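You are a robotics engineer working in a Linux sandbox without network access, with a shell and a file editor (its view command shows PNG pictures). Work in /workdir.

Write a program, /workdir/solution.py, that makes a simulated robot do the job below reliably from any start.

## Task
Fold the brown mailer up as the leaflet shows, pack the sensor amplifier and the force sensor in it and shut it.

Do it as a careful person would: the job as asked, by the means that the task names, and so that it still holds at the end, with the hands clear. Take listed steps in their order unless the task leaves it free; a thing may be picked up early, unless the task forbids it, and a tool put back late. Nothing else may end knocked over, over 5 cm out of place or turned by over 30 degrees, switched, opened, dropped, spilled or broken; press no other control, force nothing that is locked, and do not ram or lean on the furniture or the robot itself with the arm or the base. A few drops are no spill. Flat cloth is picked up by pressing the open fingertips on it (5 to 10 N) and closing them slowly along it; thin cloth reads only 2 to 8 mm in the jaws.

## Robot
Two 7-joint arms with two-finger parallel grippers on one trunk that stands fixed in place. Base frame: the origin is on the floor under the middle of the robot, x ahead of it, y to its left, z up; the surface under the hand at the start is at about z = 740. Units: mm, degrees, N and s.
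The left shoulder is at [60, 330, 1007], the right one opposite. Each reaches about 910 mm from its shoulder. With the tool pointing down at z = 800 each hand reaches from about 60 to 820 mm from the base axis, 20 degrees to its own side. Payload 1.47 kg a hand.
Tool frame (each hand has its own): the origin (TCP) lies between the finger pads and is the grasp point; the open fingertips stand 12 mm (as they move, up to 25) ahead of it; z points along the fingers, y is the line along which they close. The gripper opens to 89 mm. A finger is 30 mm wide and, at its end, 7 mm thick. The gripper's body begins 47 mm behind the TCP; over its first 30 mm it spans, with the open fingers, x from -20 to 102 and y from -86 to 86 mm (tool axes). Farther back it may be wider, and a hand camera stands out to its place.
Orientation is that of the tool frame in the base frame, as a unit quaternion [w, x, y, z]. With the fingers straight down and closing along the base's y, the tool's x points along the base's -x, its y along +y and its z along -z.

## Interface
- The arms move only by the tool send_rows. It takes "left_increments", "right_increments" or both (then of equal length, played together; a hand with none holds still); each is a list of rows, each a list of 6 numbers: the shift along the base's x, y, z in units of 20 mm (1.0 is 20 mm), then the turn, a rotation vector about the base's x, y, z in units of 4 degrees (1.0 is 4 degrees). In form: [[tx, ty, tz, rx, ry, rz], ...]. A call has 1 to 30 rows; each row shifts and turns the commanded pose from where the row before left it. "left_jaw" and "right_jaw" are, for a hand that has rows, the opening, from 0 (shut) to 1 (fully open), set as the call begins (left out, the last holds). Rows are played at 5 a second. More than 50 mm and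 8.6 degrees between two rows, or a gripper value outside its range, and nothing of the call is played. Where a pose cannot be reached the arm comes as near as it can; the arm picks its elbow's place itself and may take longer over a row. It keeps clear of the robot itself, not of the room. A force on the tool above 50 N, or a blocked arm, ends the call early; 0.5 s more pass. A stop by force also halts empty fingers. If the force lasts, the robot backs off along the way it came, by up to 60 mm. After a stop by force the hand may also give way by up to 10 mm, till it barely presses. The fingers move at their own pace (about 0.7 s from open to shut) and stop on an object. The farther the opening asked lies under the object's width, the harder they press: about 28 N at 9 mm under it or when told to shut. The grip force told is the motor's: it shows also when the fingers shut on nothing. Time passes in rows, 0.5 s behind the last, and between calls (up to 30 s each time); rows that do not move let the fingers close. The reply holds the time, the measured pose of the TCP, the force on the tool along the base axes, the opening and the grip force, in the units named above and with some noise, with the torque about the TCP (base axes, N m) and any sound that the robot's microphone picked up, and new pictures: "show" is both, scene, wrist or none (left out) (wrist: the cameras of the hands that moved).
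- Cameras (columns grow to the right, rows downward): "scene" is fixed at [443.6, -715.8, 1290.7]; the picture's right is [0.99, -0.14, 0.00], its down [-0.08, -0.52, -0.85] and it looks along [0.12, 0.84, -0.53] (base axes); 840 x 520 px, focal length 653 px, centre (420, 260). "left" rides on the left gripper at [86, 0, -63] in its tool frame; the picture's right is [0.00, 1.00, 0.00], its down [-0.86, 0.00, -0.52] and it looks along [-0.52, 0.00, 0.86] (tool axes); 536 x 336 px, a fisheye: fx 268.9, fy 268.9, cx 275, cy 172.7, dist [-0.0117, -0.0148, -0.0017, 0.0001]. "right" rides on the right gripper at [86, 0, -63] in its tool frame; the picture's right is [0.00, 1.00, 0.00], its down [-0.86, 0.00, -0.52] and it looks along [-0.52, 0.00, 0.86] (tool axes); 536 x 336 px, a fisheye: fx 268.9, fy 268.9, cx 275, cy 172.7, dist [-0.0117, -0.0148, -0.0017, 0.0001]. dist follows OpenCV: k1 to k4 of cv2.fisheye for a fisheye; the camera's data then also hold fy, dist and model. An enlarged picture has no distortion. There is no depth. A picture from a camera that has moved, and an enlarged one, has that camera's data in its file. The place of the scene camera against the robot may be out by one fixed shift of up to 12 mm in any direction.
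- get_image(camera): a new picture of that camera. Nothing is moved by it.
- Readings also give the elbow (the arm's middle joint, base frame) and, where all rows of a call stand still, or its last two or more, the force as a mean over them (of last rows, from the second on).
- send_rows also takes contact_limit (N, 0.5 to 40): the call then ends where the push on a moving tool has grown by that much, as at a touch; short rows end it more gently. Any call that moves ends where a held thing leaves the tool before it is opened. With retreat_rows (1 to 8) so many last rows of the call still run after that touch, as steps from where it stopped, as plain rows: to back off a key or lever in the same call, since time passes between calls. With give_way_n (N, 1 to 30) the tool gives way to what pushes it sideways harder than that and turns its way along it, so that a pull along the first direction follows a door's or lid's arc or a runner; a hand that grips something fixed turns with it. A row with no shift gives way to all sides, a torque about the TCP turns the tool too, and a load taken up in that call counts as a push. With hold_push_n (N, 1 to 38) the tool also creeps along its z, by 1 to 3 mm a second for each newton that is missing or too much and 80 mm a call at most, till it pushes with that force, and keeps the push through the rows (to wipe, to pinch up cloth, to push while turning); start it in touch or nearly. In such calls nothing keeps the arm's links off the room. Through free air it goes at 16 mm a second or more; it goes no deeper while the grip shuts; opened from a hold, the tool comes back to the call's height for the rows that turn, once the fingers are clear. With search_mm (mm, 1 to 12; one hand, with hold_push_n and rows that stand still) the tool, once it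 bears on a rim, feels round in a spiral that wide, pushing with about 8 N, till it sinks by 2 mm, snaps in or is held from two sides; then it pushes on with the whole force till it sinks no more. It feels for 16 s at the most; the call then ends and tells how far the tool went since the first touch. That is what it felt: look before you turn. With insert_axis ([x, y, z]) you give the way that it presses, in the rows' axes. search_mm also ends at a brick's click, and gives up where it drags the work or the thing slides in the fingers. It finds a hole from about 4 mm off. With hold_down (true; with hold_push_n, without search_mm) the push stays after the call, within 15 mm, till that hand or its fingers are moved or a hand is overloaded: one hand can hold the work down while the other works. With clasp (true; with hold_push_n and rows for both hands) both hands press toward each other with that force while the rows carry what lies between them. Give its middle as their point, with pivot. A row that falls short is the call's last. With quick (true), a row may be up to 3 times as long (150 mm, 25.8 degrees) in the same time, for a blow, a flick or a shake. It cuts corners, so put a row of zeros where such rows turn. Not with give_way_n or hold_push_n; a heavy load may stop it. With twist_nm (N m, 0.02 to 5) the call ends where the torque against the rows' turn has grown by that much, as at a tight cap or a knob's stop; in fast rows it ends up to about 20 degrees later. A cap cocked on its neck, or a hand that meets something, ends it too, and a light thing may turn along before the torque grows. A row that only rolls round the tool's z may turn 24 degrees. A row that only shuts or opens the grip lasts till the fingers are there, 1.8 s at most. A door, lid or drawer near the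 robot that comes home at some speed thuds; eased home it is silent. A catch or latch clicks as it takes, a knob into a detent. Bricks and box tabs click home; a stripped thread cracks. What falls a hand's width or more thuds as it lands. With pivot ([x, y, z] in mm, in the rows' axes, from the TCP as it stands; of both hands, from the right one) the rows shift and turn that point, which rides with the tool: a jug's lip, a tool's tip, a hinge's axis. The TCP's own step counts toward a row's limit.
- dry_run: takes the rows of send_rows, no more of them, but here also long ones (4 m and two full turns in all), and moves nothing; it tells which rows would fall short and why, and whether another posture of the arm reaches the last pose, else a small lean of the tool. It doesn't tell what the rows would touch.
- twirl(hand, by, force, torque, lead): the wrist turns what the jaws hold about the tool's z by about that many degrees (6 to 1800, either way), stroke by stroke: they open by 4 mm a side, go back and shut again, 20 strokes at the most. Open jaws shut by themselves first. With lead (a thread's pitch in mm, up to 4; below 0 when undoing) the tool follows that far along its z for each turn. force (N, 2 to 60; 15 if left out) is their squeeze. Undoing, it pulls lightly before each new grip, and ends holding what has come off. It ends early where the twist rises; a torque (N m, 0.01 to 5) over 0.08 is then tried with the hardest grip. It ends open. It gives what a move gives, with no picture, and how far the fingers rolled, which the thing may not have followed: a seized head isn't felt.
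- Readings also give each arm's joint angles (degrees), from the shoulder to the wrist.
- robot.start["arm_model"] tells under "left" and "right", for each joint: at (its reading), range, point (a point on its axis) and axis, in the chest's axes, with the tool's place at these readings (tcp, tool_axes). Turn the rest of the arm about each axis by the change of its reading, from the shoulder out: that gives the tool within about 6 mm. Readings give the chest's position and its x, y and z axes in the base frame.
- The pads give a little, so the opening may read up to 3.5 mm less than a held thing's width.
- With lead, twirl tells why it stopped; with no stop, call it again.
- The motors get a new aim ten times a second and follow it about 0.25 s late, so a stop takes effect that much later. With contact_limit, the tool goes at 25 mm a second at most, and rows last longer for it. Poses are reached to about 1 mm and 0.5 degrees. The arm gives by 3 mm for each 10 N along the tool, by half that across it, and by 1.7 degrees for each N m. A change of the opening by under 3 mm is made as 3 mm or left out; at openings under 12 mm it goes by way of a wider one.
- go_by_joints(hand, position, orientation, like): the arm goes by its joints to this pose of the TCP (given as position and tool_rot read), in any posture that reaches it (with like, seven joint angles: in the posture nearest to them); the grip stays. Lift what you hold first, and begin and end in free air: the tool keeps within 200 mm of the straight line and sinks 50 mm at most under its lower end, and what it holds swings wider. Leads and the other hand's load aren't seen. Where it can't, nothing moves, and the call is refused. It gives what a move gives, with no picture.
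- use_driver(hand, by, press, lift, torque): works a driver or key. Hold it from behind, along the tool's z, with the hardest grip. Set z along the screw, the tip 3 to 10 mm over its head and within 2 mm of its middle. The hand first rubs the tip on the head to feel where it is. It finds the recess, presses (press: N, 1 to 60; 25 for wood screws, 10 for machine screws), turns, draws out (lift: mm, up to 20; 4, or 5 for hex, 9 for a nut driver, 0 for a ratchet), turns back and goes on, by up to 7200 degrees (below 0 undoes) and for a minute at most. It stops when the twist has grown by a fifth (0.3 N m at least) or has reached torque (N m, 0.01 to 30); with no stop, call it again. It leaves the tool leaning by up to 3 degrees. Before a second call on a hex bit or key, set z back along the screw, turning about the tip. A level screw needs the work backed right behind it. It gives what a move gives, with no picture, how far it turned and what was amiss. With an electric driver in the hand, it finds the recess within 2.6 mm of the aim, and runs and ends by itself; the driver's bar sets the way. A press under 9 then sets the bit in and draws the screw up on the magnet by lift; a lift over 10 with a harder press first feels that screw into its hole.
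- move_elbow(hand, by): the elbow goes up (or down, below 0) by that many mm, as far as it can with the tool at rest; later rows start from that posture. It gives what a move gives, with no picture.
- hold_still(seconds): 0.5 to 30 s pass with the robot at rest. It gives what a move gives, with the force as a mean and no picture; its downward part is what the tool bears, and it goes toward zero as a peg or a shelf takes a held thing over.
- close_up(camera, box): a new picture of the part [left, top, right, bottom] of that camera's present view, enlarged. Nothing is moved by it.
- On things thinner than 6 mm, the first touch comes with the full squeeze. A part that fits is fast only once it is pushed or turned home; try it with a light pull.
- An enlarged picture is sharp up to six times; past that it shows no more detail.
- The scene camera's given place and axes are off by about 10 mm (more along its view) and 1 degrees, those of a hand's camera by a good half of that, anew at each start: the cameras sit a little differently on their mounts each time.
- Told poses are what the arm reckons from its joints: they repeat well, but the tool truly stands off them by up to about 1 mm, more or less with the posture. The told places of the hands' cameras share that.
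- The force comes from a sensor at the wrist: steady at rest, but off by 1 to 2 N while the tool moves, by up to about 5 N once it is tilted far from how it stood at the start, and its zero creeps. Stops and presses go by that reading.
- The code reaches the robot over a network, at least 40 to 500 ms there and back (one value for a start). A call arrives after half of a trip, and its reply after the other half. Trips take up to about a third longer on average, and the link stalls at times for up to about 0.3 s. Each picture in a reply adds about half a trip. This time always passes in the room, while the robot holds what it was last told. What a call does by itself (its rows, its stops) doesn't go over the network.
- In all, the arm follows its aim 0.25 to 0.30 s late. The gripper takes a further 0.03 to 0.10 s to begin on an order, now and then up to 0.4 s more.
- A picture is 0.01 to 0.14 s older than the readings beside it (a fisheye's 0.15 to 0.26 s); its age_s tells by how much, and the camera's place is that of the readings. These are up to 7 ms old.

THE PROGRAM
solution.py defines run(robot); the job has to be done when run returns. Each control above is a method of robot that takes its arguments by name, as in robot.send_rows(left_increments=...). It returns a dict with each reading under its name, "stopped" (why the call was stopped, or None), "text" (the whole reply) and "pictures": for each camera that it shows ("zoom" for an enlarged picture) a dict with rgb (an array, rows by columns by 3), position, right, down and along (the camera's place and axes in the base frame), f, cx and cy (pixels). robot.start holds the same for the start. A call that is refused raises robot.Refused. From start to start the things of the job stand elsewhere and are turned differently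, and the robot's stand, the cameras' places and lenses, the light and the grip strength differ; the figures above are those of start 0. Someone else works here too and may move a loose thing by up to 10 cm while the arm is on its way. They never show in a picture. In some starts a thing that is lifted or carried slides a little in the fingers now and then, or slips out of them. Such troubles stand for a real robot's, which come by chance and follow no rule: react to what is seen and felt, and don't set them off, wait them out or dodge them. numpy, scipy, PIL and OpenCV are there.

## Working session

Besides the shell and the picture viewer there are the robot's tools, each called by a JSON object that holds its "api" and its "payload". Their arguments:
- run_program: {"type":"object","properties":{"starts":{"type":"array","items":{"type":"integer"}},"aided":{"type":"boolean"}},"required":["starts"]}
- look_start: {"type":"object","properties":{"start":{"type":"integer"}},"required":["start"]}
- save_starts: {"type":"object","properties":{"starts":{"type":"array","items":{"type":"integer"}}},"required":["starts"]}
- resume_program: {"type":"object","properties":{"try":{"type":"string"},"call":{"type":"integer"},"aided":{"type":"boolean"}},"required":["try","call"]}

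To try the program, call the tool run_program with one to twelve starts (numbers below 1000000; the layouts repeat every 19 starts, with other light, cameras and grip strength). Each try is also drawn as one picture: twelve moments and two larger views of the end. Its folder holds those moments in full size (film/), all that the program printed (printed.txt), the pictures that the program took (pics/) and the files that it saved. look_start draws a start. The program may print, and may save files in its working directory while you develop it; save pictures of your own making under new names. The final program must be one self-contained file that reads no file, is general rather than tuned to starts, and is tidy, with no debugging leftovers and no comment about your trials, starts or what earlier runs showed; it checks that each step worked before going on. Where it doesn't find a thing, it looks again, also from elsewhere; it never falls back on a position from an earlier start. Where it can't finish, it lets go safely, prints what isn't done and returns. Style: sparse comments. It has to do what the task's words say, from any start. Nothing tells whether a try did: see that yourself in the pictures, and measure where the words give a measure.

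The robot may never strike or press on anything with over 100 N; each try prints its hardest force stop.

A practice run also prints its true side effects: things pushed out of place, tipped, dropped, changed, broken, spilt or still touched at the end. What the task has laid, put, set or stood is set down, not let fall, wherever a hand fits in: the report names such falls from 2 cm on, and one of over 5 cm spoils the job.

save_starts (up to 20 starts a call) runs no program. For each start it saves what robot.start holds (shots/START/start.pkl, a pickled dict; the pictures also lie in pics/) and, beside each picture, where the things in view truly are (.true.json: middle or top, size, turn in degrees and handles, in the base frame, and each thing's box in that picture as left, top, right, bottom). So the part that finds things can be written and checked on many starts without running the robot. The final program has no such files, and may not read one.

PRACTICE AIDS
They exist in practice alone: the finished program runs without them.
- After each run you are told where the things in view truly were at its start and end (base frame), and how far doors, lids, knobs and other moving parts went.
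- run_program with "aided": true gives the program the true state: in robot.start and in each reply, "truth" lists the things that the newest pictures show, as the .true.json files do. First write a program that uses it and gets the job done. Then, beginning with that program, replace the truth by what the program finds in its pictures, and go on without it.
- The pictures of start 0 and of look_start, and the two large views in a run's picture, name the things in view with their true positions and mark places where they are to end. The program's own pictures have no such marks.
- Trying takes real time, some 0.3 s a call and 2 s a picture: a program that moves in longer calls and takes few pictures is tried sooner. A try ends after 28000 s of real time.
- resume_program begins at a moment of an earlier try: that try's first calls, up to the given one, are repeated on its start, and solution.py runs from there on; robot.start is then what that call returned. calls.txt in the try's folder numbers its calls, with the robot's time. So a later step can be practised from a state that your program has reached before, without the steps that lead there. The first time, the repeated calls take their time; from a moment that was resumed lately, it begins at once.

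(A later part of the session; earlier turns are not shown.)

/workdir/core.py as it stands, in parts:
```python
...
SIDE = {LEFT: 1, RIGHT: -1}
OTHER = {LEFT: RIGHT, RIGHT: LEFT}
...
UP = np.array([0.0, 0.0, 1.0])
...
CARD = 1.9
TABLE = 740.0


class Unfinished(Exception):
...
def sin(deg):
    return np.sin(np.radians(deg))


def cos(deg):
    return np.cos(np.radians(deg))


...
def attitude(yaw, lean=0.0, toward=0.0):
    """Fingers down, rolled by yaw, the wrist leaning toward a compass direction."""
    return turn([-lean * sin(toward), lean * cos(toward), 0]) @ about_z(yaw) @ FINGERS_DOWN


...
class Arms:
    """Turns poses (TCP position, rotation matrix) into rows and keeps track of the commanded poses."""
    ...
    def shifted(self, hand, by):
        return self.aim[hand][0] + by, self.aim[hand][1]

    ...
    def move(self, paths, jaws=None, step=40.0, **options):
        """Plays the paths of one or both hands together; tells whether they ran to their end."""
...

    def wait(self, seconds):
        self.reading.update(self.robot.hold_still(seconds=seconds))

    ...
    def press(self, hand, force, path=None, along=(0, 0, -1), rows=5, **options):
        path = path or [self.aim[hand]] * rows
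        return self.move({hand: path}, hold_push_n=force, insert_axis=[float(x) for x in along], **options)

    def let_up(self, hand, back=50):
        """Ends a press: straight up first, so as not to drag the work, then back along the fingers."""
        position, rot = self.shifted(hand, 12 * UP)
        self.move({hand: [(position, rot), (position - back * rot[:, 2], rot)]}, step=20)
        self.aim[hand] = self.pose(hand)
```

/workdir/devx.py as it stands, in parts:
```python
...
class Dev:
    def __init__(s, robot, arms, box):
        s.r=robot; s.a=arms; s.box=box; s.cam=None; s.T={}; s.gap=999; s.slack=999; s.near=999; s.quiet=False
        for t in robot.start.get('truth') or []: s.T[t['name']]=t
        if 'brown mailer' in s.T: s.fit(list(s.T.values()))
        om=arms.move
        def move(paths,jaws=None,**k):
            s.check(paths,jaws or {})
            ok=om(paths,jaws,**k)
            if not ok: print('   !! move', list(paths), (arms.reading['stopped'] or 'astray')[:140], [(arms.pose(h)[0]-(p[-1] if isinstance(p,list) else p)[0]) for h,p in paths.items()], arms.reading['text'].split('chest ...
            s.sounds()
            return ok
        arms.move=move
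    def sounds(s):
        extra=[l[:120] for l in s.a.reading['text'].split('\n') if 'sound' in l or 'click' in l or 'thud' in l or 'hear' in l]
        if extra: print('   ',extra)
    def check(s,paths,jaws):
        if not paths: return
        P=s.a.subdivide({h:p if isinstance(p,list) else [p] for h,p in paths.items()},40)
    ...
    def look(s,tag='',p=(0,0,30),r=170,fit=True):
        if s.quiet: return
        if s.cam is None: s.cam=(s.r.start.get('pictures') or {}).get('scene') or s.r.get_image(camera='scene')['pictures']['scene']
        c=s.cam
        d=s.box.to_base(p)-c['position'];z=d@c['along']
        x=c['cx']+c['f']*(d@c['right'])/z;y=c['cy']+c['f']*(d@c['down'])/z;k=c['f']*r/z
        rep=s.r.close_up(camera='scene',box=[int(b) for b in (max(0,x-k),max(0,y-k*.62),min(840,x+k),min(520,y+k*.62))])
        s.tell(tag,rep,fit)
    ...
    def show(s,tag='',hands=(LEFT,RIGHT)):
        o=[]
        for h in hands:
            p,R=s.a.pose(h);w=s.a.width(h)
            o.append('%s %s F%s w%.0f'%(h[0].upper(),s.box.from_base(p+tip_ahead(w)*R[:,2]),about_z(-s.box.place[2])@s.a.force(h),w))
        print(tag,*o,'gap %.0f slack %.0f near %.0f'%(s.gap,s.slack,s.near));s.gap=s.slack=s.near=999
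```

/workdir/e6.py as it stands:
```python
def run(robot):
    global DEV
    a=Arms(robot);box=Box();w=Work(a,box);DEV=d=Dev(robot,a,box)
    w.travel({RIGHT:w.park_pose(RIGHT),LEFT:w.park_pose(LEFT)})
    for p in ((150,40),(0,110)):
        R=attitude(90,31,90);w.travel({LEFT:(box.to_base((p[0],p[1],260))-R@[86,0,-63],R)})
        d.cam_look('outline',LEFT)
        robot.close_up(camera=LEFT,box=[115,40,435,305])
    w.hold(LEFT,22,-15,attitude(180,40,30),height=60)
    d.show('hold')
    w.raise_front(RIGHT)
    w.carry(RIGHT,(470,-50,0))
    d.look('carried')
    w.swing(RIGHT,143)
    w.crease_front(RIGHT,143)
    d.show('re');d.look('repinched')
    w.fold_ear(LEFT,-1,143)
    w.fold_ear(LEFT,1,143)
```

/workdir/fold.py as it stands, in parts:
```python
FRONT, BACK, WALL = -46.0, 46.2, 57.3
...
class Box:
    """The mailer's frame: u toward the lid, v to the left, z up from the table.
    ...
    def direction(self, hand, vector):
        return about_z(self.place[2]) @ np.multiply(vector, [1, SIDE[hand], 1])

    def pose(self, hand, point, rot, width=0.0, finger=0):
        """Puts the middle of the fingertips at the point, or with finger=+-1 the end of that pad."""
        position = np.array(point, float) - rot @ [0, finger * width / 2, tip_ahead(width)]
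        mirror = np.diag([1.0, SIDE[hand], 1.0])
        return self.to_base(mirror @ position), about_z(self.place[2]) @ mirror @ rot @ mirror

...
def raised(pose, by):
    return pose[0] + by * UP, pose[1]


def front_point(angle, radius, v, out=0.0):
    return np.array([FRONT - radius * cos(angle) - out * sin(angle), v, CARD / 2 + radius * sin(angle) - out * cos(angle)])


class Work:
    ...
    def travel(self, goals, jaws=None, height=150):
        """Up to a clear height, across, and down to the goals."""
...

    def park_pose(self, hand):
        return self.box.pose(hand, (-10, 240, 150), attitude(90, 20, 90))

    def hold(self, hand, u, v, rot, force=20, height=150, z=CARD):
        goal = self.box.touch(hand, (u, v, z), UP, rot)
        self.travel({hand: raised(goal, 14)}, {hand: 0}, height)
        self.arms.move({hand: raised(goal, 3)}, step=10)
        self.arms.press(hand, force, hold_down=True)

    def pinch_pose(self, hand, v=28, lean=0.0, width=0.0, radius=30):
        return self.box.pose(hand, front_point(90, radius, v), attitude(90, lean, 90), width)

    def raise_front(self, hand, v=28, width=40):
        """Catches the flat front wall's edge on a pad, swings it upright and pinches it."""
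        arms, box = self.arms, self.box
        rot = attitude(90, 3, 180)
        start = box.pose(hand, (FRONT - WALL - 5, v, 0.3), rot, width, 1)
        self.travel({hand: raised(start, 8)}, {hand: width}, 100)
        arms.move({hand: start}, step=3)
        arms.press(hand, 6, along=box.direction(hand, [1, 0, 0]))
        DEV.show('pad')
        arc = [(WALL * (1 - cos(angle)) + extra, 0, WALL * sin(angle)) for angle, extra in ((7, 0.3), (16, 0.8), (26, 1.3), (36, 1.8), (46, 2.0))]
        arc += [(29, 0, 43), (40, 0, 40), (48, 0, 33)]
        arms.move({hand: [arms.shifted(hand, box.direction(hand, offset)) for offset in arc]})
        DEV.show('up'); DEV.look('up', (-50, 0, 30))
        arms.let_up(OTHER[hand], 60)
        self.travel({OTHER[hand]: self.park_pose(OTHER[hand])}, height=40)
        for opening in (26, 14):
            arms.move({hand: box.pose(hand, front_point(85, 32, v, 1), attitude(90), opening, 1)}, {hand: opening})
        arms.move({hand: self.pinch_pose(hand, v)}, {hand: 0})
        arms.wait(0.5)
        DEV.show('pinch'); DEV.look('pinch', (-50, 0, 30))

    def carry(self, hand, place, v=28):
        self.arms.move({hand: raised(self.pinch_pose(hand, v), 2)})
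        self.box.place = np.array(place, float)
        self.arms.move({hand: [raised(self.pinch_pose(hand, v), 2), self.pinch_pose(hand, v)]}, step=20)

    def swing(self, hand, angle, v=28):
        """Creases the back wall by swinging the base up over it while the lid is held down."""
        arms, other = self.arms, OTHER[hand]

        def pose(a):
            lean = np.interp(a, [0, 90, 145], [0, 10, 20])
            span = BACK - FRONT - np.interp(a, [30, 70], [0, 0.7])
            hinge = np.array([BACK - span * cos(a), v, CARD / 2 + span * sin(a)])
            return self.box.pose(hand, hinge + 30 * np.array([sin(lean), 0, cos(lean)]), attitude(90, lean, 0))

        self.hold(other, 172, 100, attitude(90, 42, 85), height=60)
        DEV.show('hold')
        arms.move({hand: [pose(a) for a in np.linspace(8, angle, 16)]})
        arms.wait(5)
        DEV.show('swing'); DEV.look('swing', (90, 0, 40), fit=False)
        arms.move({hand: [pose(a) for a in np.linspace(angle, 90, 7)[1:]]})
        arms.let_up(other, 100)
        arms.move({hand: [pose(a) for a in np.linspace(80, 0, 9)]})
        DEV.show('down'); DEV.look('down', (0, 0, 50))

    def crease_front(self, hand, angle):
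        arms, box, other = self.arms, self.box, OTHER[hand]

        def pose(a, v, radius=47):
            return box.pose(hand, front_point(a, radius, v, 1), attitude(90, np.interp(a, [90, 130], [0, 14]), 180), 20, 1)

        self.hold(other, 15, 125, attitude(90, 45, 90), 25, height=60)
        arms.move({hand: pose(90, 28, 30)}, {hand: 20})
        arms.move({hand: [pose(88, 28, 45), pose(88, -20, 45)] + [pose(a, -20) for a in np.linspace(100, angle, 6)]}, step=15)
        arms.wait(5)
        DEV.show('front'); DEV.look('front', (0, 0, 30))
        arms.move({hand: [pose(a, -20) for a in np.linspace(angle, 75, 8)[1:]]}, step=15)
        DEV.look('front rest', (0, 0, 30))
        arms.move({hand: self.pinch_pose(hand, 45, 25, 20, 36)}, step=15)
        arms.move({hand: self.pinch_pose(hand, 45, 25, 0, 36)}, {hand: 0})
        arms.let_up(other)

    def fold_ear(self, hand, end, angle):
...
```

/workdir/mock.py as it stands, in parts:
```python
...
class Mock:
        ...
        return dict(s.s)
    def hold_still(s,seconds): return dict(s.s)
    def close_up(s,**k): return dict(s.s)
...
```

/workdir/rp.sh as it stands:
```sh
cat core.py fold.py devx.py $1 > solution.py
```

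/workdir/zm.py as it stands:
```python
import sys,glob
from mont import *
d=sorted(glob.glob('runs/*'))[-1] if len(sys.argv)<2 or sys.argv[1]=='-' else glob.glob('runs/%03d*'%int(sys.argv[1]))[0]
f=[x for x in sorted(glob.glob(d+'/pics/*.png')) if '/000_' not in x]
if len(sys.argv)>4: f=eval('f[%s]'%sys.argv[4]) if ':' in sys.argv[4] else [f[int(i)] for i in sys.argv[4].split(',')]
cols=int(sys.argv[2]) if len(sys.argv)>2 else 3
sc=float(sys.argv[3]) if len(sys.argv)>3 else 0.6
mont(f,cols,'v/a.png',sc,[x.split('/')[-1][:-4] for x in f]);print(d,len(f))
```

{"api": "run_program", "payload": {"starts": [11], "aided": true}}

```text
start 11: the program ran to its end; ended at 84 s after 58 calls; force stops 0; side effects: none; picture: runs/014_start11/film.png
truly, at the start (base frame, mm): brown mailer middle [491.0, -58.0, 741.0], turned -91.0 degrees; sensor amplifier middle [613.0, 186.0, 748.0], turned 150.0 degrees; brown mailer inside top [495.0, -58.0, 742.0], turned -91.0 degrees; force sensor middle [622.0, -273.0, 749.0], turned -30.0 degrees; brown mailer right inner wall middle [488.0, -230.0, 741.0], turned to -0.0 degrees (shut 90.0, open 0.0); brown mailer right wall top middle [489.0, -199.0, 741.0], turned to -0.0 degrees (shut 90.0, open 0.0); brown mailer right back ear middle [563.0, -158.0, 741.0], turned to 0.0 degrees (shut 90.0, open 0.0); holder base middle [578.0, 550.0, 806.0], turned -90.0 degrees; brown mailer right lid wing middle [639.0, -154.0, 741.0], turned to 0.0 degrees (shut 90.0, open 0.0); brown mailer right outer wall middle [489.0, -168.0, 741.0], turned to -0.0 degrees (shut 90.0, open 0.0); brown mailer right front ear middle [416.0, -155.0, 741.0], turned to -0.0 degrees (shut 90.0, open 0.0); brown mailer back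 wall middle [566.0, -59.0, 741.0], turned to -0.0 degrees (shut 90.0, open 0.0); brown mailer lid middle [640.0, -61.0, 741.0], turned to -0.0 degrees (shut 90.0, open 0.0); brown mailer tuck flap middle [711.0, -62.0, 741.0], turned to -0.0 degrees (shut 90.0, open 0.0); red bridge middle [528.0, 380.0, 745.0], turned -75.0 degrees; brown mailer front wall middle [416.0, -57.0, 741.0], turned to 0.0 degrees (shut 90.0, open 0.0)
truly, at the end (base frame, mm): brown mailer middle [498.0, -58.0, 741.0], turned -91.0 degrees; sensor amplifier middle [613.0, 186.0, 748.0], turned 150.0 degrees; brown mailer inside top [502.0, -58.0, 742.0], turned -91.0 degrees; force sensor middle [622.0, -273.0, 749.0], turned -30.0 degrees; brown mailer right front ear middle [423.0, -156.0, 741.0], turned to 0.0 degrees (shut 90.0, open 0.0); brown mailer front wall middle [423.0, -57.0, 741.0], turned to -0.0 degrees (shut 90.0, open 0.0); brown mailer right outer wall middle [496.0, -168.0, 741.0], turned to 0.0 degrees (shut 90.0, open 0.0); brown mailer right wall top middle [496.0, -199.0, 741.0], turned to -0.0 degrees (shut 90.0, open 0.0); brown mailer right inner wall middle [496.0, -230.0, 741.0], turned to -0.0 degrees (shut 90.0, open 0.0); brown mailer right back ear middle [570.0, -157.0, 741.0], turned to 0.0 degrees (shut 90.0, open 0.0); brown mailer back wall middle [573.0, -59.0, 741.0], turned to 0.0 degrees (shut 90.0, open 0.0); brown mailer left front ear middle [425.0, 41.0, 741.0], turned to 0.0 degrees (shut 90.0, open 0.0); brown mailer left outer wall middle [499.0, 52.0, 741.0], turned to 0.0 degrees (shut 90.0, open 0.0); brown mailer left back ear middle [572.0, 39.0, 741.0], turned to 0.0 degrees (shut 90.0, open 0.0); brown mailer right lid wing middle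 [646.0, -153.0, 741.0], turned to 0.0 degrees (shut 90.0, open 0.0); brown mailer left wall top middle [499.0, 83.0, 741.0], turned to -0.0 degrees (shut 90.0, open 0.0)
truly, parts that move: brown mailer right inner wall turns from 90 (shut) to 0 (open) degrees: -0 at the start, -0 to -0 on the way, -0 at the end; brown mailer right wall top turns from 90 (shut) to 0 (open) degrees: -0 at the start, -0 to -0 on the way, -0 at the end; brown mailer right back ear turns from 90 (shut) to 0 (open) degrees: 0 at the start, 0 to 0 on the way, 0 at the end; brown mailer right lid wing turns from 90 (shut) to 0 (open) degrees: 0 at the start, 0 to 0 on the way, 0 at the end; brown mailer right outer wall turns from 90 (shut) to 0 (open) degrees: -0 at the start, -0 to -0 on the way, 0 at the end; brown mailer right front ear turns from 90 (shut) to 0 (open) degrees: -0 at the start, -0 to -0 on the way, 0 at the end; brown mailer back wall turns from 90 (shut) to 0 (open) degrees: -0 at the start, -0 to -0 on the way, 0 at the end; brown mailer lid turns from 90 (shut) to 0 (open) degrees: -0 at the start, -0 to -0 on the way, 0 at the end
ay([-161.3,  328.9,   39.8])] []
outline |  | d [-0.  -0.1  0.1] 
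   !! move ['left'] astray [array([-12.5, 256.4,  39.7])] []
outline |  | d [-0.  -0.1  0.1] 
   !! move ['left'] astray [array([-46.1, 415.4, 157.3])] []
   !! move ['left'] astray [array([-46.1, 415.4, 168.3])] []
hold L [-18.9 401.1 164.9] F[ 0.3  0.  -0.2] w0 R [  23.9 -239.   184.4] F[ 0.3  0.  -0.2] w89 gap 999 slack 26 near 470
pad L [-18.9 401.3 164.8] F[ 0.1  0.2 -0.2] w0 R [-76.9 -28.2   2. ] F[-0.3 -0.   0.5] w40 gap 999 slack 230 near 388
up L [-18.9 401.4 164.7] F[-0.   0.3 -0.4] w0 R [-28.7 -28.1  34.7] F[-0.1  0.2  0.4] w40 gap 999 slack 256 near 400
up |  | d [ 6.7 -0.1  0.3] 
   !! move ['left'] astray [array([-10. , 163.6,  81.3])] []
pinch L [-22.6 405.9 231. ] F[0.2 0.1 0. ] w0 R [-45.5 -28.5  30.9] F[0.1 0.1 0.1] w0 gap 999 slack 214 near 451
pinch |  | d [0. 0. 0.] 
carried |  | d [27.8 -8.2 -0.7] 
   !! move ['left'] astray [array([-192.3,  297.6,  211.3])] []
   !! move ['left'] astray [array([-192.3,  297.6,  222.3])] []
hold L [-23.2 405.2 217.2] F[-0.1  0.1 -0.1] w0 R [-73.7 -20.4  30.9] F[0.1 0.  0.2] w0 gap 999 slack 75 near 424
swing L [-23.1 405.2 217.3] F[ 0.1  0.1 -0.3] w0 R [129.4 -28.1  84.4] F[ 0.1 -0.2 -0.6] w0 gap 999 slack 4 near 457
swing |  | d [0. 0. 0.] 
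down L [-22.2 428.3 328.1] F[-0.1  0.1 -0.3] w0 R [-46.1 -27.8  30.6] F[ 0.1 -0.1  0.2] w0 gap 999 slack 19 near 451
down |  | d [ 0. -0. -0.] 
   !! move ['left'] astray [array([-32.8, 284.3, 301.1])] []
   !! move ['left'] astray [array([-32.9, 284.2, 312.1])] []
front L [-21.  420.1 275.7] F[-0.   0.1 -0.3] w0 R [-0.5 20.1 32.7] F[0.1 0.1 0.7] w20 gap 52 slack 153 near 428
front |  | d [0. 0. 0.] 
front rest |  | d [0. 0. 0.] 
   !! move ['left'] astray [array([ -0.1,   0.1, -14. ])] []
re L [-21.3 432.1 336.8] F[ 0.1 -0.2 -0.4] w0 R [-45.2 -45.2  37.2] F[ 0.7 -0.3 -0.4] w0 gap 999 slack 136 near 427
repinched |  | d [0. 0. 0.] 
   !! move ['left'] astray [array([  0.3, 356.9, 321.9])] []
ear L [-21.4 428.4 331.5] F[-0.   0.1 -0.3] w0 R [-45.3 -45.2  37.2] F[ 0.8 -0.3 -0.4] w0 gap 62 slack 173 near 434
ear |  | d [0. 0. 0.] 
   !! move ['left'] astray [array([ -3. , 264.7, 319.1])] []
ear rest |  | d [0. 0. 0.] 
   !! move ['left'] astray [array([-35.2, 357.3, 322.1])] []
ear L [-21.4 428.4 331.5] F[ 0.1  0.1 -0.4] w0 R [-45.3 -45.2  37.2] F[ 0.8 -0.4 -0.5] w0 gap 73 slack 167 near 478
ear |  | d [0. 0. 0.] 
   !! move ['left'] astray [array([-33. , 265.1, 319.1])] []
ear rest |  | d [0. 0. 0.]
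```

```bash
cd /workdir && head -3 runs/014_start11/printed.txt | cut -c1-400; python3 -c "
import pickle,numpy as np
for i in range(19):
    s=pickle.load(open(f'shots/{i}/start.pkl','rb'))
    print(i,np.round(s['left_position']),np.round(s['left_joint angles']),np.round(s['left_tool_rot'],1),'|',np.round(s['right_position']),np.round(s['right_joint angles']))
"
```

```text
   !! move ['right', 'left'] astray [array([33.8,  5.9, 23.3]), array([ -4.7, 158.8,  28.4])] []
   !! move ['left'] astray [array([-161.3,  328.9,   39.8])] []
outline |  | d [-0.  -0.1  0.1] 
0 [ 428.  174. 1030.] [  39.  -16.  -14.  122.   -4.   73. -154.] [0. 0. 1. 0.] | [ 400. -234. 1081.] [  77.  -38.  -43.  120.  -25.   89. -139.]
1 [ 445.  126. 1038.] [  41.   -8.  -12.  114.   -2.   74. -150.] [-0.  0.  1.  0.] | [ 380. -264. 1073.] [  73.  -45.  -41.  125.  -28.   91. -139.]
2 [575. 266. 977.] [ 121.  -32.  -98.  102.  -33.   75. -149.] [ 0. -0.  1.  0.] | [ 560. -257. 1006.] [ -63.   34.   90.  102.  -34.   80. -147.]
3 [487. 274. 997.] [  79.  -21.  -63.  120.  -20.   70. -156.] [0. 0. 1. 0.] | [ 444. -675. 1006.] [-39.   8.  -4. 101.   0.  71. 138.]
4 [439. 146. 999.] [  40.  -10.  -13.  122.   -2.   68. -152.] [0. 0. 1. 0.] | [ 408. -218. 1063.] [  78.  -35.  -45.  122.  -24.   85. -139.]
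5 [ 413.  208. 1057.] [  38.  -21.  -16.  122.   -6.   78. -156.] [0. 0. 1. 0.] | [ 527. -257.  990.] [ -76.   23.   96.  113.  -24.   71. -152.]
6 [ 426.  181. 1068.] [  39.  -17.  -14.  117.   -4.   79. -154.] [0. 0. 1. 0.] | [ 332. -624. 1010.] [-44. -15.  -3. 125.  -1.  70. 133.]
7 [501. 597. 989.] [ -2.   9. -32. 104.   5.  69. 145.] [-0.  0.  1. -0.] | [ 405. -277. 1081.] [  76.  -43.  -45.  120.  -29.   92. -142.]
8 [ 386.   60. 1077.] [  33.  -11.    6.  110.    1.   80. -141.] [-0.  0.  1.  0.] | [ 468. -366. 1020.] [-78. -31.  60. 121.  27.  78. 151.]
9 [522. 560. 983.] [ -8.   9. -20. 104.   3.  68. 151.] [0. 0. 1. 0.] | [ 421. -338. 1020.] [  65.  -41.  -50.  129.  -31.   82. -152.]
10 [ 427.  177. 1070.] [  39.  -16.  -14.  116.   -4.   80. -154.] [0. 0. 1. 0.] | [ 413. -209. 1081.] [  81.  -33.  -46.  117.  -23.   87. -139.]
11 [470. 644. 994.] [-34.   8.  -3. 103.   0.  69. 142.] [0. 0. 1. 0.] | [ 578. -289.  983.] [ 117.  -43.  -90.  100.  -44.   82. -145.]
12 [ 418.  198. 1014.] [  38.  -19.  -16.  128.   -5.   71. -155.] [0. 0. 1. 0.] | [ 419. -196. 1059.] [  81.  -31.  -47.  120.  -22.   83. -139.]
13 [ 442.  136. 1063.] [  56.  -11.  -27.  112.   -5.   78. -149.] [0. 0. 1. 0.] | [ 421. -250. 1047.] [  89.  -47.  -54.  122.  -36.   90. -134.]
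14 [ 409.  216. 1040.] [  38.  -23.  -16.  126.   -6.   76. -156.] [ 0. -0.  1.  0.] | [ 444. -675. 1020.] [-15.   8. -29.  99.   4.  74. 135.]
15 [ 404.  226. 1082.] [  60.  -29.  -33.  120.  -15.   85. -148.] [0. 0. 1. 0.] | [ 452.  -98. 1054.] [  31.   -5.    0.  108.    0.   77. -149.]
16 [441. 141. 987.] [  40.   -9.  -13.  124.   -2.   66. -152.] [ 0. -0.  1.  0.] | [ 395. -240. 1056.] [  75.  -40.  -43.  126.  -26.   86. -139.]
17 [ 313.  641. 1033.] [-31. -16. -17. 122.  -5.  74. 133.] [0. 0. 1. 0.] | [ 456.  -79. 1008.] [  27.   -2.    5.  112.    0.   70. -148.]
18 [ 452.   98. 1023.] [  28.   -4.    3.  113.    0.   72. -150.] [0. 0. 1. 0.] | [ 446. -327. 1014.] [  68.  -35.  -54.  126.  -28.   78. -154.]
```

View /workdir/runs/014_start11/film.png

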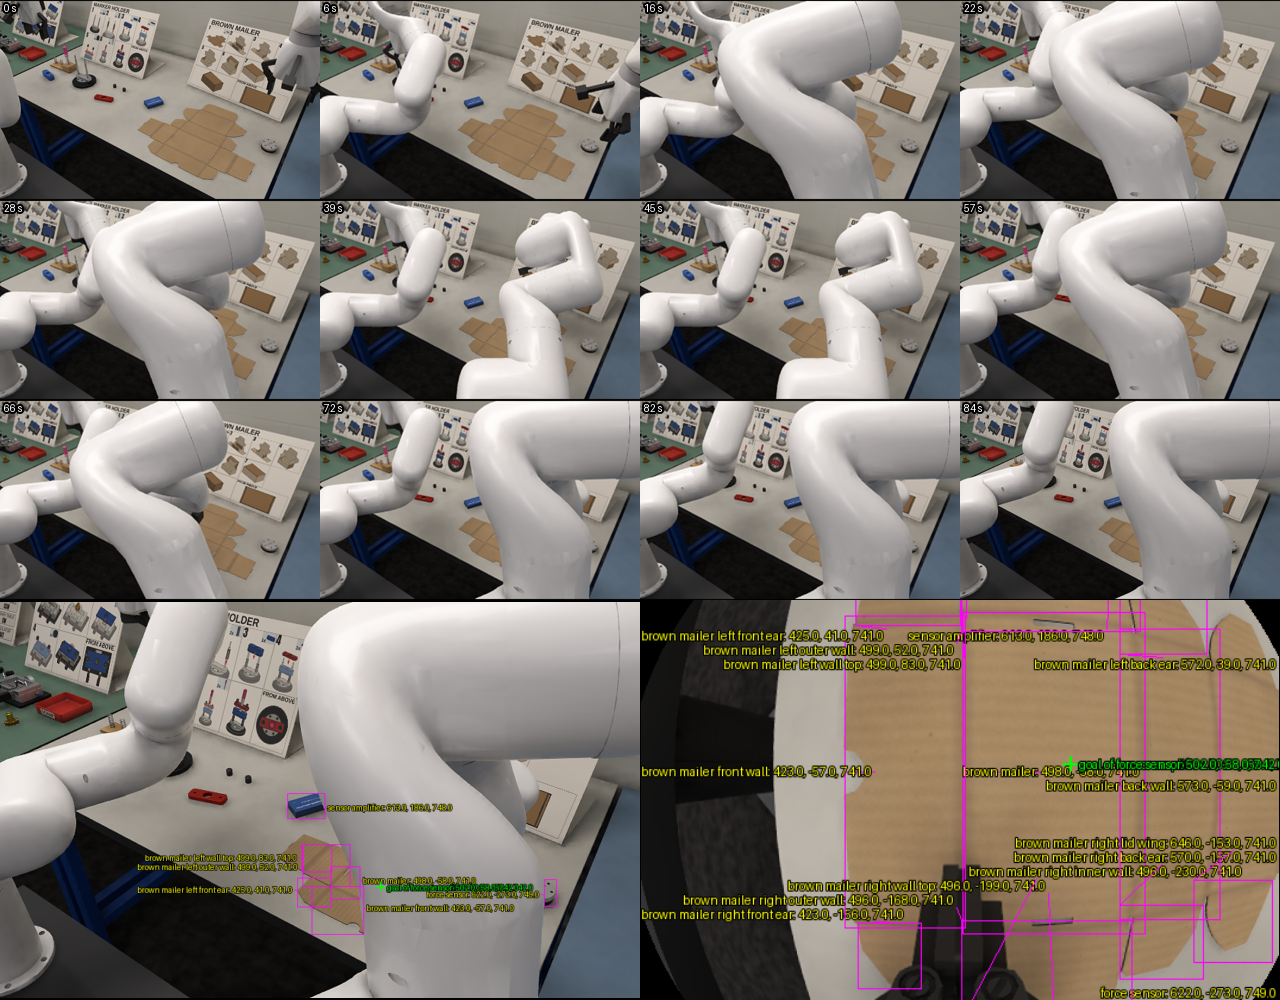

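```bash
cd /workdir && python3 - <<'EOF'
s=open('core.py').read()
s=s.replace('''    def wait(self, seconds):''','''    def go_by_joints(self, hand, pose):
        """Goes there in the usual posture, whichever way the wrist was wound."""
        x, y, z, w = Rotation.from_matrix(pose[1]).as_quat()
        self.reading.update(self.robot.go_by_joints(hand=hand, position=list(pose[0]), orientation=[w, x, y, z], like=POSTURE))
        self.aim[hand] = self.pose(hand)

    def wait(self, seconds):''')
s=s.replace("TABLE = 740.0\n","TABLE = 740.0\nPOSTURE = [15, -10, -5, 120, 0, 70, -75]\n")
open('core.py','w').write(s)
s=open('fold.py').read()
s=s.replace('''    def park_pose(self, hand):''','''    def unwind(self):
        for hand in sorted(SIDE, key=lambda hand: SIDE[hand] * self.arms.aim[hand][0][1]):
            self.arms.go_by_joints(hand, (np.array([440, 270 * SIDE[hand], 1000.0]), attitude(90 * SIDE[hand])))

    def park_pose(self, hand):''')
open('fold.py','w').write(s)
s=open('devx.py').read()
s=s.replace("            s.sounds()\n","            s.sounds()\n            if not ok and s.strict and 'contact_limit' not in k:\n                print(arms.reading['text'][-700:]);s.look('failed');raise Unfinished('move')\n").replace("s.quiet=False","s.quiet=False; s.strict=True")
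s+='''def run(robot):
    global DEV
    a=Arms(robot);box=Box();w=Work(a,box);DEV=d=Dev(robot,a,box)
    try: main(robot,a,box,w,d)
    except Unfinished as e: print('UNFINISHED',e)
'''
open('devx.py','w').write(s)
s=open('mock.py').read()
s=s.replace("    def hold_still","    def go_by_joints(s,hand,position,orientation,like=None):\n        s.s[hand+'_position']=position;s.s[hand+'_tool_rot']=orientation;return dict(s.s)\n    def hold_still")
open('mock.py','w').write(s)
s=open('e6.py').read()
s=s.replace("def run(robot):\n    global DEV\n    a=Arms(robot);box=Box();w=Work(a,box);DEV=d=Dev(robot,a,box)\n","def main(robot,a,box,w,d):\n    w.unwind();print(a.reading['left_joint angles'],a.reading['right_joint angles'])\n")
open('e6.py','w').write(s)
EOF
sh rp.sh e6.py && python3 mock.py 11 | tail -1
```

```text
37 calls 236 rows
```

{"api": "run_program", "payload": {"starts": [11], "aided": true}}

```text
start 11: the program ran to its end; ended at 36 s after 19 calls; force stops 0; side effects: mailer front is still touched; picture: runs/015_start11/film.png
truly, at the start (base frame, mm): brown mailer middle [491.0, -58.0, 741.0], turned -91.0 degrees; sensor amplifier middle [613.0, 186.0, 748.0], turned 150.0 degrees; brown mailer inside top [495.0, -58.0, 742.0], turned -91.0 degrees; force sensor middle [622.0, -273.0, 749.0], turned -30.0 degrees; brown mailer right inner wall middle [488.0, -230.0, 741.0], turned to -0.0 degrees (shut 90.0, open 0.0); brown mailer right wall top middle [489.0, -199.0, 741.0], turned to -0.0 degrees (shut 90.0, open 0.0); brown mailer right back ear middle [563.0, -158.0, 741.0], turned to 0.0 degrees (shut 90.0, open 0.0); holder base middle [578.0, 550.0, 806.0], turned -90.0 degrees; brown mailer right lid wing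 middle [639.0, -154.0, 741.0], turned to 0.0 degrees (shut 90.0, open 0.0); brown mailer right outer wall middle [489.0, -168.0, 741.0], turned to -0.0 degrees (shut 90.0, open 0.0); brown mailer right front ear middle [416.0, -155.0, 741.0], turned to -0.0 degrees (shut 90.0, open 0.0); brown mailer back wall middle [566.0, -59.0, 741.0], turned to -0.0 degrees (shut 90.0, open 0.0); brown mailer lid middle [640.0, -61.0, 741.0], turned to -0.0 degrees (shut 90.0, open 0.0); brown mailer tuck flap middle [711.0, -62.0, 741.0], turned to -0.0 degrees (shut 90.0, open 0.0); red bridge middle [528.0, 380.0, 745.0], turned -75.0 degrees; brown mailer front wall middle [416.0, -57.0, 741.0], turned to 0.0 degrees (shut 90.0, open 0.0)
truly, at the end (base frame, mm): brown mailer middle [524.0, -60.0, 741.0], turned -90.0 degrees; sensor amplifier middle [613.0, 186.0, 748.0], turned 150.0 degrees; brown mailer inside top [528.0, -60.0, 742.0], turned -90.0 degrees; force sensor middle [622.0, -273.0, 749.0], turned -30.0 degrees; brown mailer front wall middle [460.0, -60.0, 764.0], turned to 50.1 degrees (shut 90.0, open 0.0); brown mailer right front ear middle [461.0, -159.0, 762.0], turned to 0.0 degrees (shut 90.0, open 0.0); brown mailer back wall middle [599.0, -60.0, 741.0], turned to 0.3 degrees (shut 90.0, open 0.0); brown mailer left back ear middle [597.0, 38.0, 741.0], turned to 0.0 degrees (shut 90.0, open 0.0); brown mailer right outer wall middle [524.0, -170.0, 741.0], turned to -0.0 degrees (shut 90.0, open 0.0); brown mailer left outer wall middle [524.0, 50.0, 741.0], turned to -0.0 degrees (shut 90.0, open 0.0); brown mailer left front ear middle [461.0, 38.0, 762.0], turned to 0.0 degrees (shut 90.0, open 0.0); brown mailer lid middle [673.0, -60.0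, 741.0], turned to 0.0 degrees (shut 90.0, open 0.0); brown mailer right back ear middle [598.0, -158.0, 741.0], turned to 0.2 degrees (shut 90.0, open 0.0); brown mailer right wall top middle [525.0, -202.0, 741.0], turned to 0.0 degrees (shut 90.0, open 0.0); brown mailer left wall top middle [524.0, 81.0, 741.0], turned to -0.0 degrees (shut 90.0, open 0.0); brown mailer left lid wing middle [673.0, 34.0, 741.0], turned to 0.0 degrees (shut 90.0, open 0.0)
truly, parts that move: brown mailer right inner wall turns from 90 (shut) to 0 (open) degrees: -0 at the start, -0 to -0 on the way, -0 at the end; brown mailer right wall top turns from 90 (shut) to 0 (open) degrees: -0 at the start, -0 to -0 on the way, 0 at the end; brown mailer right back ear turns from 90 (shut) to 0 (open) degrees: 0 at the start, 0 to 0.2 on the way, 0.2 at the end; brown mailer right lid wing turns from 90 (shut) to 0 (open) degrees: 0 at the start, 0 to 0 on the way, 0 at the end; brown mailer right outer wall turns from 90 (shut) to 0 (open) degrees: -0 at the start, -0 to 0.1 on the way, -0 at the end; brown mailer right front ear turns from 90 (shut) to 0 (open) degrees: -0 at the start, -0 to -0 on the way, 0 at the end; brown mailer back wall turns from 90 (shut) to 0 (open) degrees: -0 at the start, -0 to 0.3 on the way, 0.3 at the end; brown mailer lid turns from 90 (shut) to 0 (open) degrees: -0 at the start, -0.1 to -0 on the way, 0 at the end
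[18.3, -17.7, -8.3, 129.3, -2.9, 68.3, -78.6] [20.7, -17.8, -10.4, 129.2, -3.5, 68.4, -77.9]
outline |  | d [-0.1  0.   0.1] 
outline |  | d [-0.1  0.1  0. ] 
hold L [ 24.4 -15.7  10. ] F[-4.9  5.9 21.5] w0 R [  -9.9 -243.7  161.7] F[ 0.4 -0.1 -0.3] w89 gap 999 slack 26 near 440
pad L [ 25.5 -16.4   9.9] F[-2.5  4.  19.3] w0 R [-80.8 -27.8   0.9] F[-5.3 -0.8  2.5] w41 gap 59 slack 269 near 388
up L [ 26.6 -16.5   9.9] F[-0.7  2.9 20.8] w0 R [-31.9 -28.5  33.7] F[-1.6 -0.1  0.9] w41 gap 21 slack 259 near 397
up | front 88 | d [ 3.7 -2.1 -0. ] 
   !! move ['left'] astray [array([-3.3,  0.8, -6.6])] []
67, 0.94, -0.01, -0.298]
left_ft_force: [0.2, 0.1, -0.3]
left_ft_torque: [-0.01, 0.05, -0.02]
left_gripper_width: 0.0
left_grasp_force: 19.9
left_joint angles: [28.3, 66.9, -8.9, 42.5, 38.7, 98.0, 17.8]
left_elbow: [319.1, 200.0, 1073.9]
right_position: [460.1, -85.4, 798.1]
right_tool_rot: [0.018, 0.712, 0.701, 0.02]
right_ft_force: [0.0, 0.1, 0.4]
right_ft_torque: [0.0, 0.02, 0.01]
right_gripper_width: 40.0
right_grasp_force: 0.0
right_joint angles: [30.0, 14.2, 1.8, 131.0, -3.5, 32.2, -54.4]
right_elbow: [165.0, -266.8, 1278.1]
left joints allow a turn about the tool's z of: [200.0, -160.0]
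chest position: [-0.0, 0.0, 1007.0]
chest axes: [[1.0, 0.0, 0.0], [0.0, 1.0, 0.0], [0.0, 0.0, 1.0]]
failed | front 50 | d [29.2  0.2  1. ] 
UNFINISHED move
```

```bash
cd /workdir && python3 - <<'EOF'
s=open('fold.py').read()
s=s.replace('''        arms.let_up(OTHER[hand], 60)
        self.travel({OTHER[hand]: self.park_pose(OTHER[hand])}, height=40)
''','')
s=s.replace('''        arms.wait(0.5)
        DEV.show('pinch')''','''        arms.wait(0.5)
        arms.let_up(OTHER[hand], 10)
        arms.move({OTHER[hand]: [box.pose(OTHER[hand], (40, 90, 40), attitude(180, 30, 60)), self.park_pose(OTHER[hand])]})
        DEV.show('pinch')''')
open('fold.py','w').write(s)
s=open('e6.py').read()
i=s.index('    for p in');j=s.index('    w.hold(')
open('e6.py','w').write(s[:i]+s[j:])
EOF
sh rp.sh e6.py && python3 mock.py 11 | sed -n 4,6p; ls runs/015_start11/pics; python3 zm.py 15 2 0.9 1,3
```

```text
up L [ 22.  -15.   14.4] F[0. 0. 0.] w0 R [-40.3 -28.   34.3] F[0. 0. 0.] w40 gap 23 slack 266 near 389
pinch L [-10. 240. 150.] F[0. 0. 0.] w0 R [-46.  -28.   30.9] F[0. 0. 0.] w0 gap 22 slack 23 near 445
hold L [172.  100.   14.3] F[0. 0. 0.] w0 R [-46.  -28.   30.9] F[0. 0. 0.] w0 gap 999 slack 107 near 424
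000_left.json
000_left.png
000_right.json
000_right.png
000_scene.json
000_scene.png
006_left.json
006_left.png
007_zoom.json
007_zoom.png
010_left.json
010_left.png
011_zoom.json
011_zoom.png
022_zoom.json
022_zoom.png
024_zoom.json
024_zoom.png
runs/015_start11 2
```

View /workdir/v/a.png

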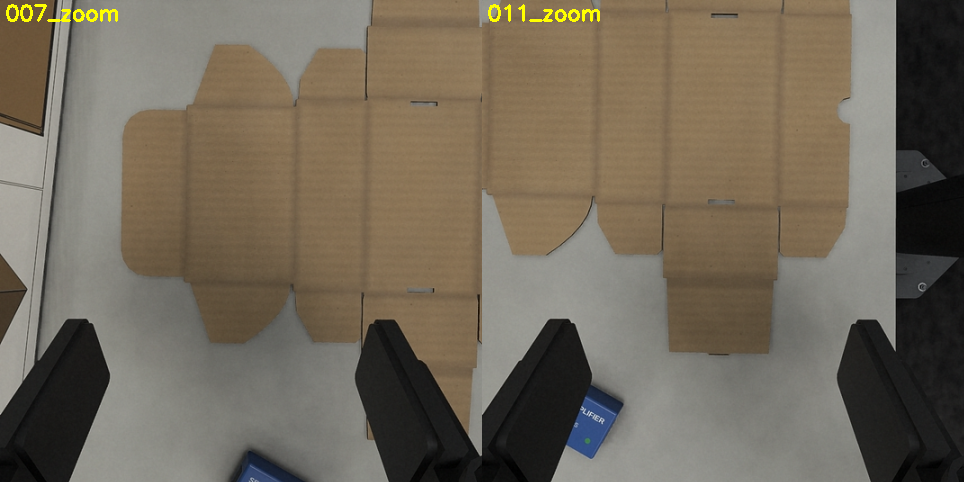

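{"api": "run_program", "payload": {"starts": [11], "aided": true}}

```text
start 11: the program ran to its end; ended at 33 s after 17 calls; force stops 0; side effects: none; picture: runs/016_start11/film.png
truly, at the start (base frame, mm): brown mailer middle [491.0, -58.0, 741.0], turned -91.0 degrees; sensor amplifier middle [613.0, 186.0, 748.0], turned 150.0 degrees; brown mailer inside top [495.0, -58.0, 742.0], turned -91.0 degrees; force sensor middle [622.0, -273.0, 749.0], turned -30.0 degrees; brown mailer right inner wall middle [488.0, -230.0, 741.0], turned to -0.0 degrees (shut 90.0, open 0.0); brown mailer right wall top middle [489.0, -199.0, 741.0], turned to -0.0 degrees (shut 90.0, open 0.0); brown mailer right back ear middle [563.0, -158.0, 741.0], turned to 0.0 degrees (shut 90.0, open 0.0); holder base middle [578.0, 550.0, 806.0], turned -90.0 degrees; brown mailer right lid wing middle [639.0, -154.0, 741.0], turned to 0.0 degrees (shut 90.0, open 0.0); brown mailer right outer wall middle [489.0, -168.0, 741.0], turned to -0.0 degrees (shut 90.0, open 0.0); brown mailer right front ear middle [416.0, -155.0, 741.0], turned to -0.0 degrees (shut 90.0, open 0.0); brown mailer back wall middle [566.0, -59.0, 741.0], turned to -0.0 degrees (shut 90.0, open 0.0); brown mailer lid middle [640.0, -61.0, 741.0], turned to -0.0 degrees (shut 90.0, open 0.0); brown mailer tuck flap middle [711.0, -62.0, 741.0], turned to -0.0 degrees (shut 90.0, open 0.0); red bridge middle [528.0, 380.0, 745.0], turned -75.0 degrees; brown mailer front wall middle [416.0, -57.0, 741.0], turned to 0.0 degrees (shut 90.0, open 0.0)
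truly, at the end (base frame, mm): brown mailer middle [495.0, -59.0, 741.0], turned -91.0 degrees; sensor amplifier middle [613.0, 186.0, 748.0], turned 150.0 degrees; brown mailer inside top [499.0, -59.0, 742.0], turned -91.0 degrees; force sensor middle [622.0, -273.0, 749.0], turned -30.0 degrees; brown mailer back wall middle [570.0, -60.0, 741.0], turned to 0.1 degrees (shut 90.0, open 0.0); brown mailer front wall middle [422.0, -58.0, 750.0], turned to 19.2 degrees (shut 90.0, open 0.0); brown mailer right front ear middle [422.0, -156.0, 750.0], turned to 0.0 degrees (shut 90.0, open 0.0); brown mailer right outer wall middle [493.0, -169.0, 741.0], turned to 0.2 degrees (shut 90.0, open 0.0); brown mailer right back ear middle [566.0, -158.0, 741.0], turned to 0.4 degrees (shut 90.0, open 0.0); brown mailer left back ear middle [570.0, 38.0, 741.0], turned to 0.2 degrees (shut 90.0, open 0.0); brown mailer lid middle [644.0, -62.0, 741.0], turned to -0.1 degrees (shut 90.0, open 0.0); brown mailer left outer wall middle [497.0, 51.0, 741.0], turned to 0.0 degrees (shut 90.0, open 0.0); brown mailer right wall top middle [492.0, -200.0, 741.0], turned to 0.0 degrees (shut 90.0, open 0.0); brown mailer left front ear middle [425.0, 40.0, 750.0], turned to -0.0 degrees (shut 90.0, open 0.0); brown mailer right lid wing middle [643.0, -155.0, 741.0], turned to 0.0 degrees (shut 90.0, open 0.0); brown mailer left lid wing middle [646.0, 32.0, 741.0], turned to -0.0 degrees (shut 90.0, open 0.0)
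truly, parts that move: brown mailer right inner wall turns from 90 (shut) to 0 (open) degrees: -0 at the start, -0 to -0 on the way, -0 at the end; brown mailer right wall top turns from 90 (shut) to 0 (open) degrees: -0 at the start, -0 to -0 on the way, 0 at the end; brown mailer right back ear turns from 90 (shut) to 0 (open) degrees: 0 at the start, 0 to 0.4 on the way, 0.4 at the end; brown mailer right lid wing turns from 90 (shut) to 0 (open) degrees: 0 at the start, 0 to 0 on the way, 0 at the end; brown mailer right outer wall turns from 90 (shut) to 0 (open) degrees: -0 at the start, -0 to 0.4 on the way, 0.2 at the end; brown mailer right front ear turns from 90 (shut) to 0 (open) degrees: -0 at the start, -0 to -0 on the way, 0 at the end; brown mailer back wall turns from 90 (shut) to 0 (open) degrees: -0 at the start, -0 to 0.1 on the way, 0.1 at the end; brown mailer lid turns from 90 (shut) to 0 (open) degrees: -0 at the start, -0.1 to -0 on the way, -0.1 at the end
[18.6, -17.7, -8.5, 129.3, -3.0, 68.3, -78.2] [20.5, -18.0, -10.3, 129.5, -3.5, 68.0, -78.0]
hold L [ 23.8 -16.1   9.8] F[-5.9  5.9 21.6] w0 R [ -10.7 -244.2  162.3] F[ 0.3  0.1 -0.4] w89 gap 999 slack 26 near 440
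pad L [ 24.9 -16.6  10. ] F[-3.3  3.7 19.9] w0 R [-80.3 -27.6   1.4] F[-4.7 -0.6  2. ] w41 gap 59 slack 269 near 388
up L [ 26.7 -17.4   9.9] F[-1.1  3.5 20.5] w0 R [-28.8 -27.4  34.5] F[0.1 0.2 0.4] w40 gap 21 slack 258 near 398
up | front 19 | d [ 5.1 -2.3 -0. ] 
   !! move ['left'] astray [array([-2.6,  1.6, -7.4])] []
941, -0.006, -0.294]
left_ft_force: [0.1, 0.2, -0.2]
left_ft_torque: [-0.03, 0.02, 0.02]
left_gripper_width: 0.0
left_grasp_force: 19.9
left_joint angles: [32.0, 61.8, -8.3, 57.9, 39.1, 87.5, 14.3]
left_elbow: [303.9, 187.0, 1099.8]
right_position: [449.8, -88.1, 795.4]
right_tool_rot: [0.0, 0.711, 0.703, 0.0]
right_ft_force: [0.1, -0.1, 0.3]
right_ft_torque: [0.01, 0.02, 0.01]
right_gripper_width: 0.0
right_grasp_force: 22.5
right_joint angles: [28.9, 14.2, 2.9, 130.8, -1.2, 34.9, -56.6]
right_elbow: [166.1, -268.1, 1278.1]
left joints allow a turn about the tool's z of: [200.0, -160.0]
chest position: [0.1, 0.0, 1007.0]
chest axes: [[1.0, 0.0, -0.0001], [0.0, 1.0, 0.0], [0.0001, 0.0, 1.0]]
failed | front 19 | d [-1.4  1.4 -0.1] 
UNFINISHED move
```

```bash
cd /workdir && python3 - <<'EOF'
s=open('core.py').read()
i=s.index('    def let_up')
s=s[:i]+'''    def let_up(self, hand):
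        """Ends a press. Its aim lies some way under the surface, so the hand rises straight."""
        self.move({hand: self.shifted(hand, 26 * UP)}, step=20)
        self.aim[hand] = self.pose(hand)

    def back_off(self, hand, by):
        return self.move({hand: self.shifted(hand, -by * self.aim[hand][1][:, 2])})


'''
open('core.py','w').write(s)
s=open('devx.py').read()
s=s.replace("        arms.move=move\n","""        arms.move=move
        ol=arms.let_up
        def let_up(h):
            st=s.strict;s.strict=False;ol(h);s.strict=st
        arms.let_up=let_up
""")
s=s.replace("if not ok: print(","if not ok and (s.strict or arms.reading['stopped']): print(").replace("print(arms.reading['text'][-700:]);","print([arms.reading[h+'_joint angles'] for h in paths]);")
open('devx.py','w').write(s)
s=open('fold.py').read()
i=s.index('    def raise_front');j=s.index('    def carry')
s=s[:i]+'''    def raise_front(self, hand, v=28, width=40):
        """Catches the flat front wall's edge on a pad, swings it upright and pinches it."""
        arms, box = self.arms, self.box

        def catch(height, lean, push):
            start = box.pose(hand, (FRONT - WALL - 5, v, height), attitude(90, lean, 180), width, 1)
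            self.travel({hand: raised(start, 7)}, {hand: width}, 40)
            arms.move({hand: start}, step=3)
            arms.press(hand, push, along=box.direction(hand, [1, 0, 0]))
            DEV.show('pad')

        def sweep(offsets):
            arms.move({hand: [arms.shifted(hand, box.direction(hand, [inward, 0, up])) for inward, up in offsets]})
            DEV.show('up'); DEV.look('up', (-50, 0, 30))

        def arc(first, steps):
            return [(WALL * (cos(first) - cos(angle)) + extra, WALL * (sin(angle) - sin(first))) for angle, extra in steps]

        catch(0.0, 3, 6)
        sweep(arc(0, [(7, 0.3), (16, 0.8), (26, 1.3), (36, 1.8), (46, 2.0)]) + [(-8, 42)])
        catch(3.5, 8, 3)
        sweep(arc(15, [(25, 0.3), (35, 0.6), (45, 0.8), (55, 0.8), (65, 1), (75, 1)]) + [(47, 34)])
        for opening in (26, 14):
            arms.move({hand: box.pose(hand, front_point(85, 32, v, 1), attitude(90), opening, 1)}, {hand: opening})
        arms.move({hand: self.pinch_pose(hand, v)}, {hand: 0})
        arms.wait(0.5)
        arms.let_up(OTHER[hand])
        arms.move({OTHER[hand]: [box.pose(OTHER[hand], (40, 90, 50), attitude(180, 30, 60)), self.park_pose(OTHER[hand])]})
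        DEV.show('pinch'); DEV.look('pinch', (-50, 0, 30))

'''+s[j:]
s=s.replace("arms.let_up(other, 100)","arms.let_up(other)\n        arms.back_off(other, 90)")
open('fold.py','w').write(s)
EOF
sh rp.sh e6.py && python3 mock.py 11 | cut -c1-150
```

```text
[-34.4, 8.0, -3.2, 102.9, 0.5, 69.1, 142.2] [117.3, -43.3, -90.0, 100.5, -43.8, 82.3, -145.4]
hold L [ 22.  -15.   14.4] F[0. 0. 0.] w0 R [ -10.  -244.1  161.4] F[0. 0. 0.] w89 gap 999 slack 26 near 440
pad L [ 22.  -15.   14.4] F[0. 0. 0.] w0 R [-88.3 -28.    1. ] F[0. 0. 0.] w40 gap 50 slack 269 near 388
up L [ 22.  -15.   14.4] F[0. 0. 0.] w0 R [-96.3 -28.   43. ] F[0. 0. 0.] w40 gap 44 slack 288 near 380
pad L [ 22.  -15.   14.4] F[0. 0. 0.] w0 R [-88.5 -28.    6.3] F[0. 0. 0.] w40 gap 62 slack 309 near 364
up L [ 22.  -15.   14.4] F[0. 0. 0.] w0 R [-41.5 -28.   40.3] F[0. 0. 0.] w40 gap 28 slack 285 near 368
pinch L [-10. 240. 150.] F[0. 0. 0.] w0 R [-46.  -28.   30.9] F[0. 0. 0.] w0 gap 22 slack 27 near 445
hold L [172.  100.   14.3] F[0. 0. 0.] w0 R [-46.  -28.   30.9] F[0. 0. 0.] w0 gap 999 slack 107 near 424
swing L [172.  100.   14.3] F[0. 0. 0.] w0 R [129.4 -28.   84.3] F[0. 0. 0.] w0 gap 15 slack 26 near 430
down L [177.2 160.  107.2] F[0. 0. 0.] w0 R [-46.  -28.   30.9] F[0. 0. 0.] w0 gap 23 slack 40 near 424
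front L [ 15.  125.   14.6] F[0. 0. 0.] w0 R [ 0.6 20.  32.5] F[0. 0. 0.] w20 gap 16 slack 110 near 400
re L [ 15.  125.   40.6] F[0. 0. 0.] w0 R [-46.  -45.   36.9] F[0. 0. 0.] w0 gap 19 slack 237 near 399
ear L [-17.1  57.8  19. ] F[0. 0. 0.] w0 R [-46.  -45.   36.9] F[0. 0. 0.] w0 gap 61 slack 295 near 402
ear L [18.3 57.8 19. ] F[0. 0. 0.] w0 R [-46.  -45.   36.9] F[0. 0. 0.] w0 gap 72 slack 224 near 446
40 calls 229 rows
```

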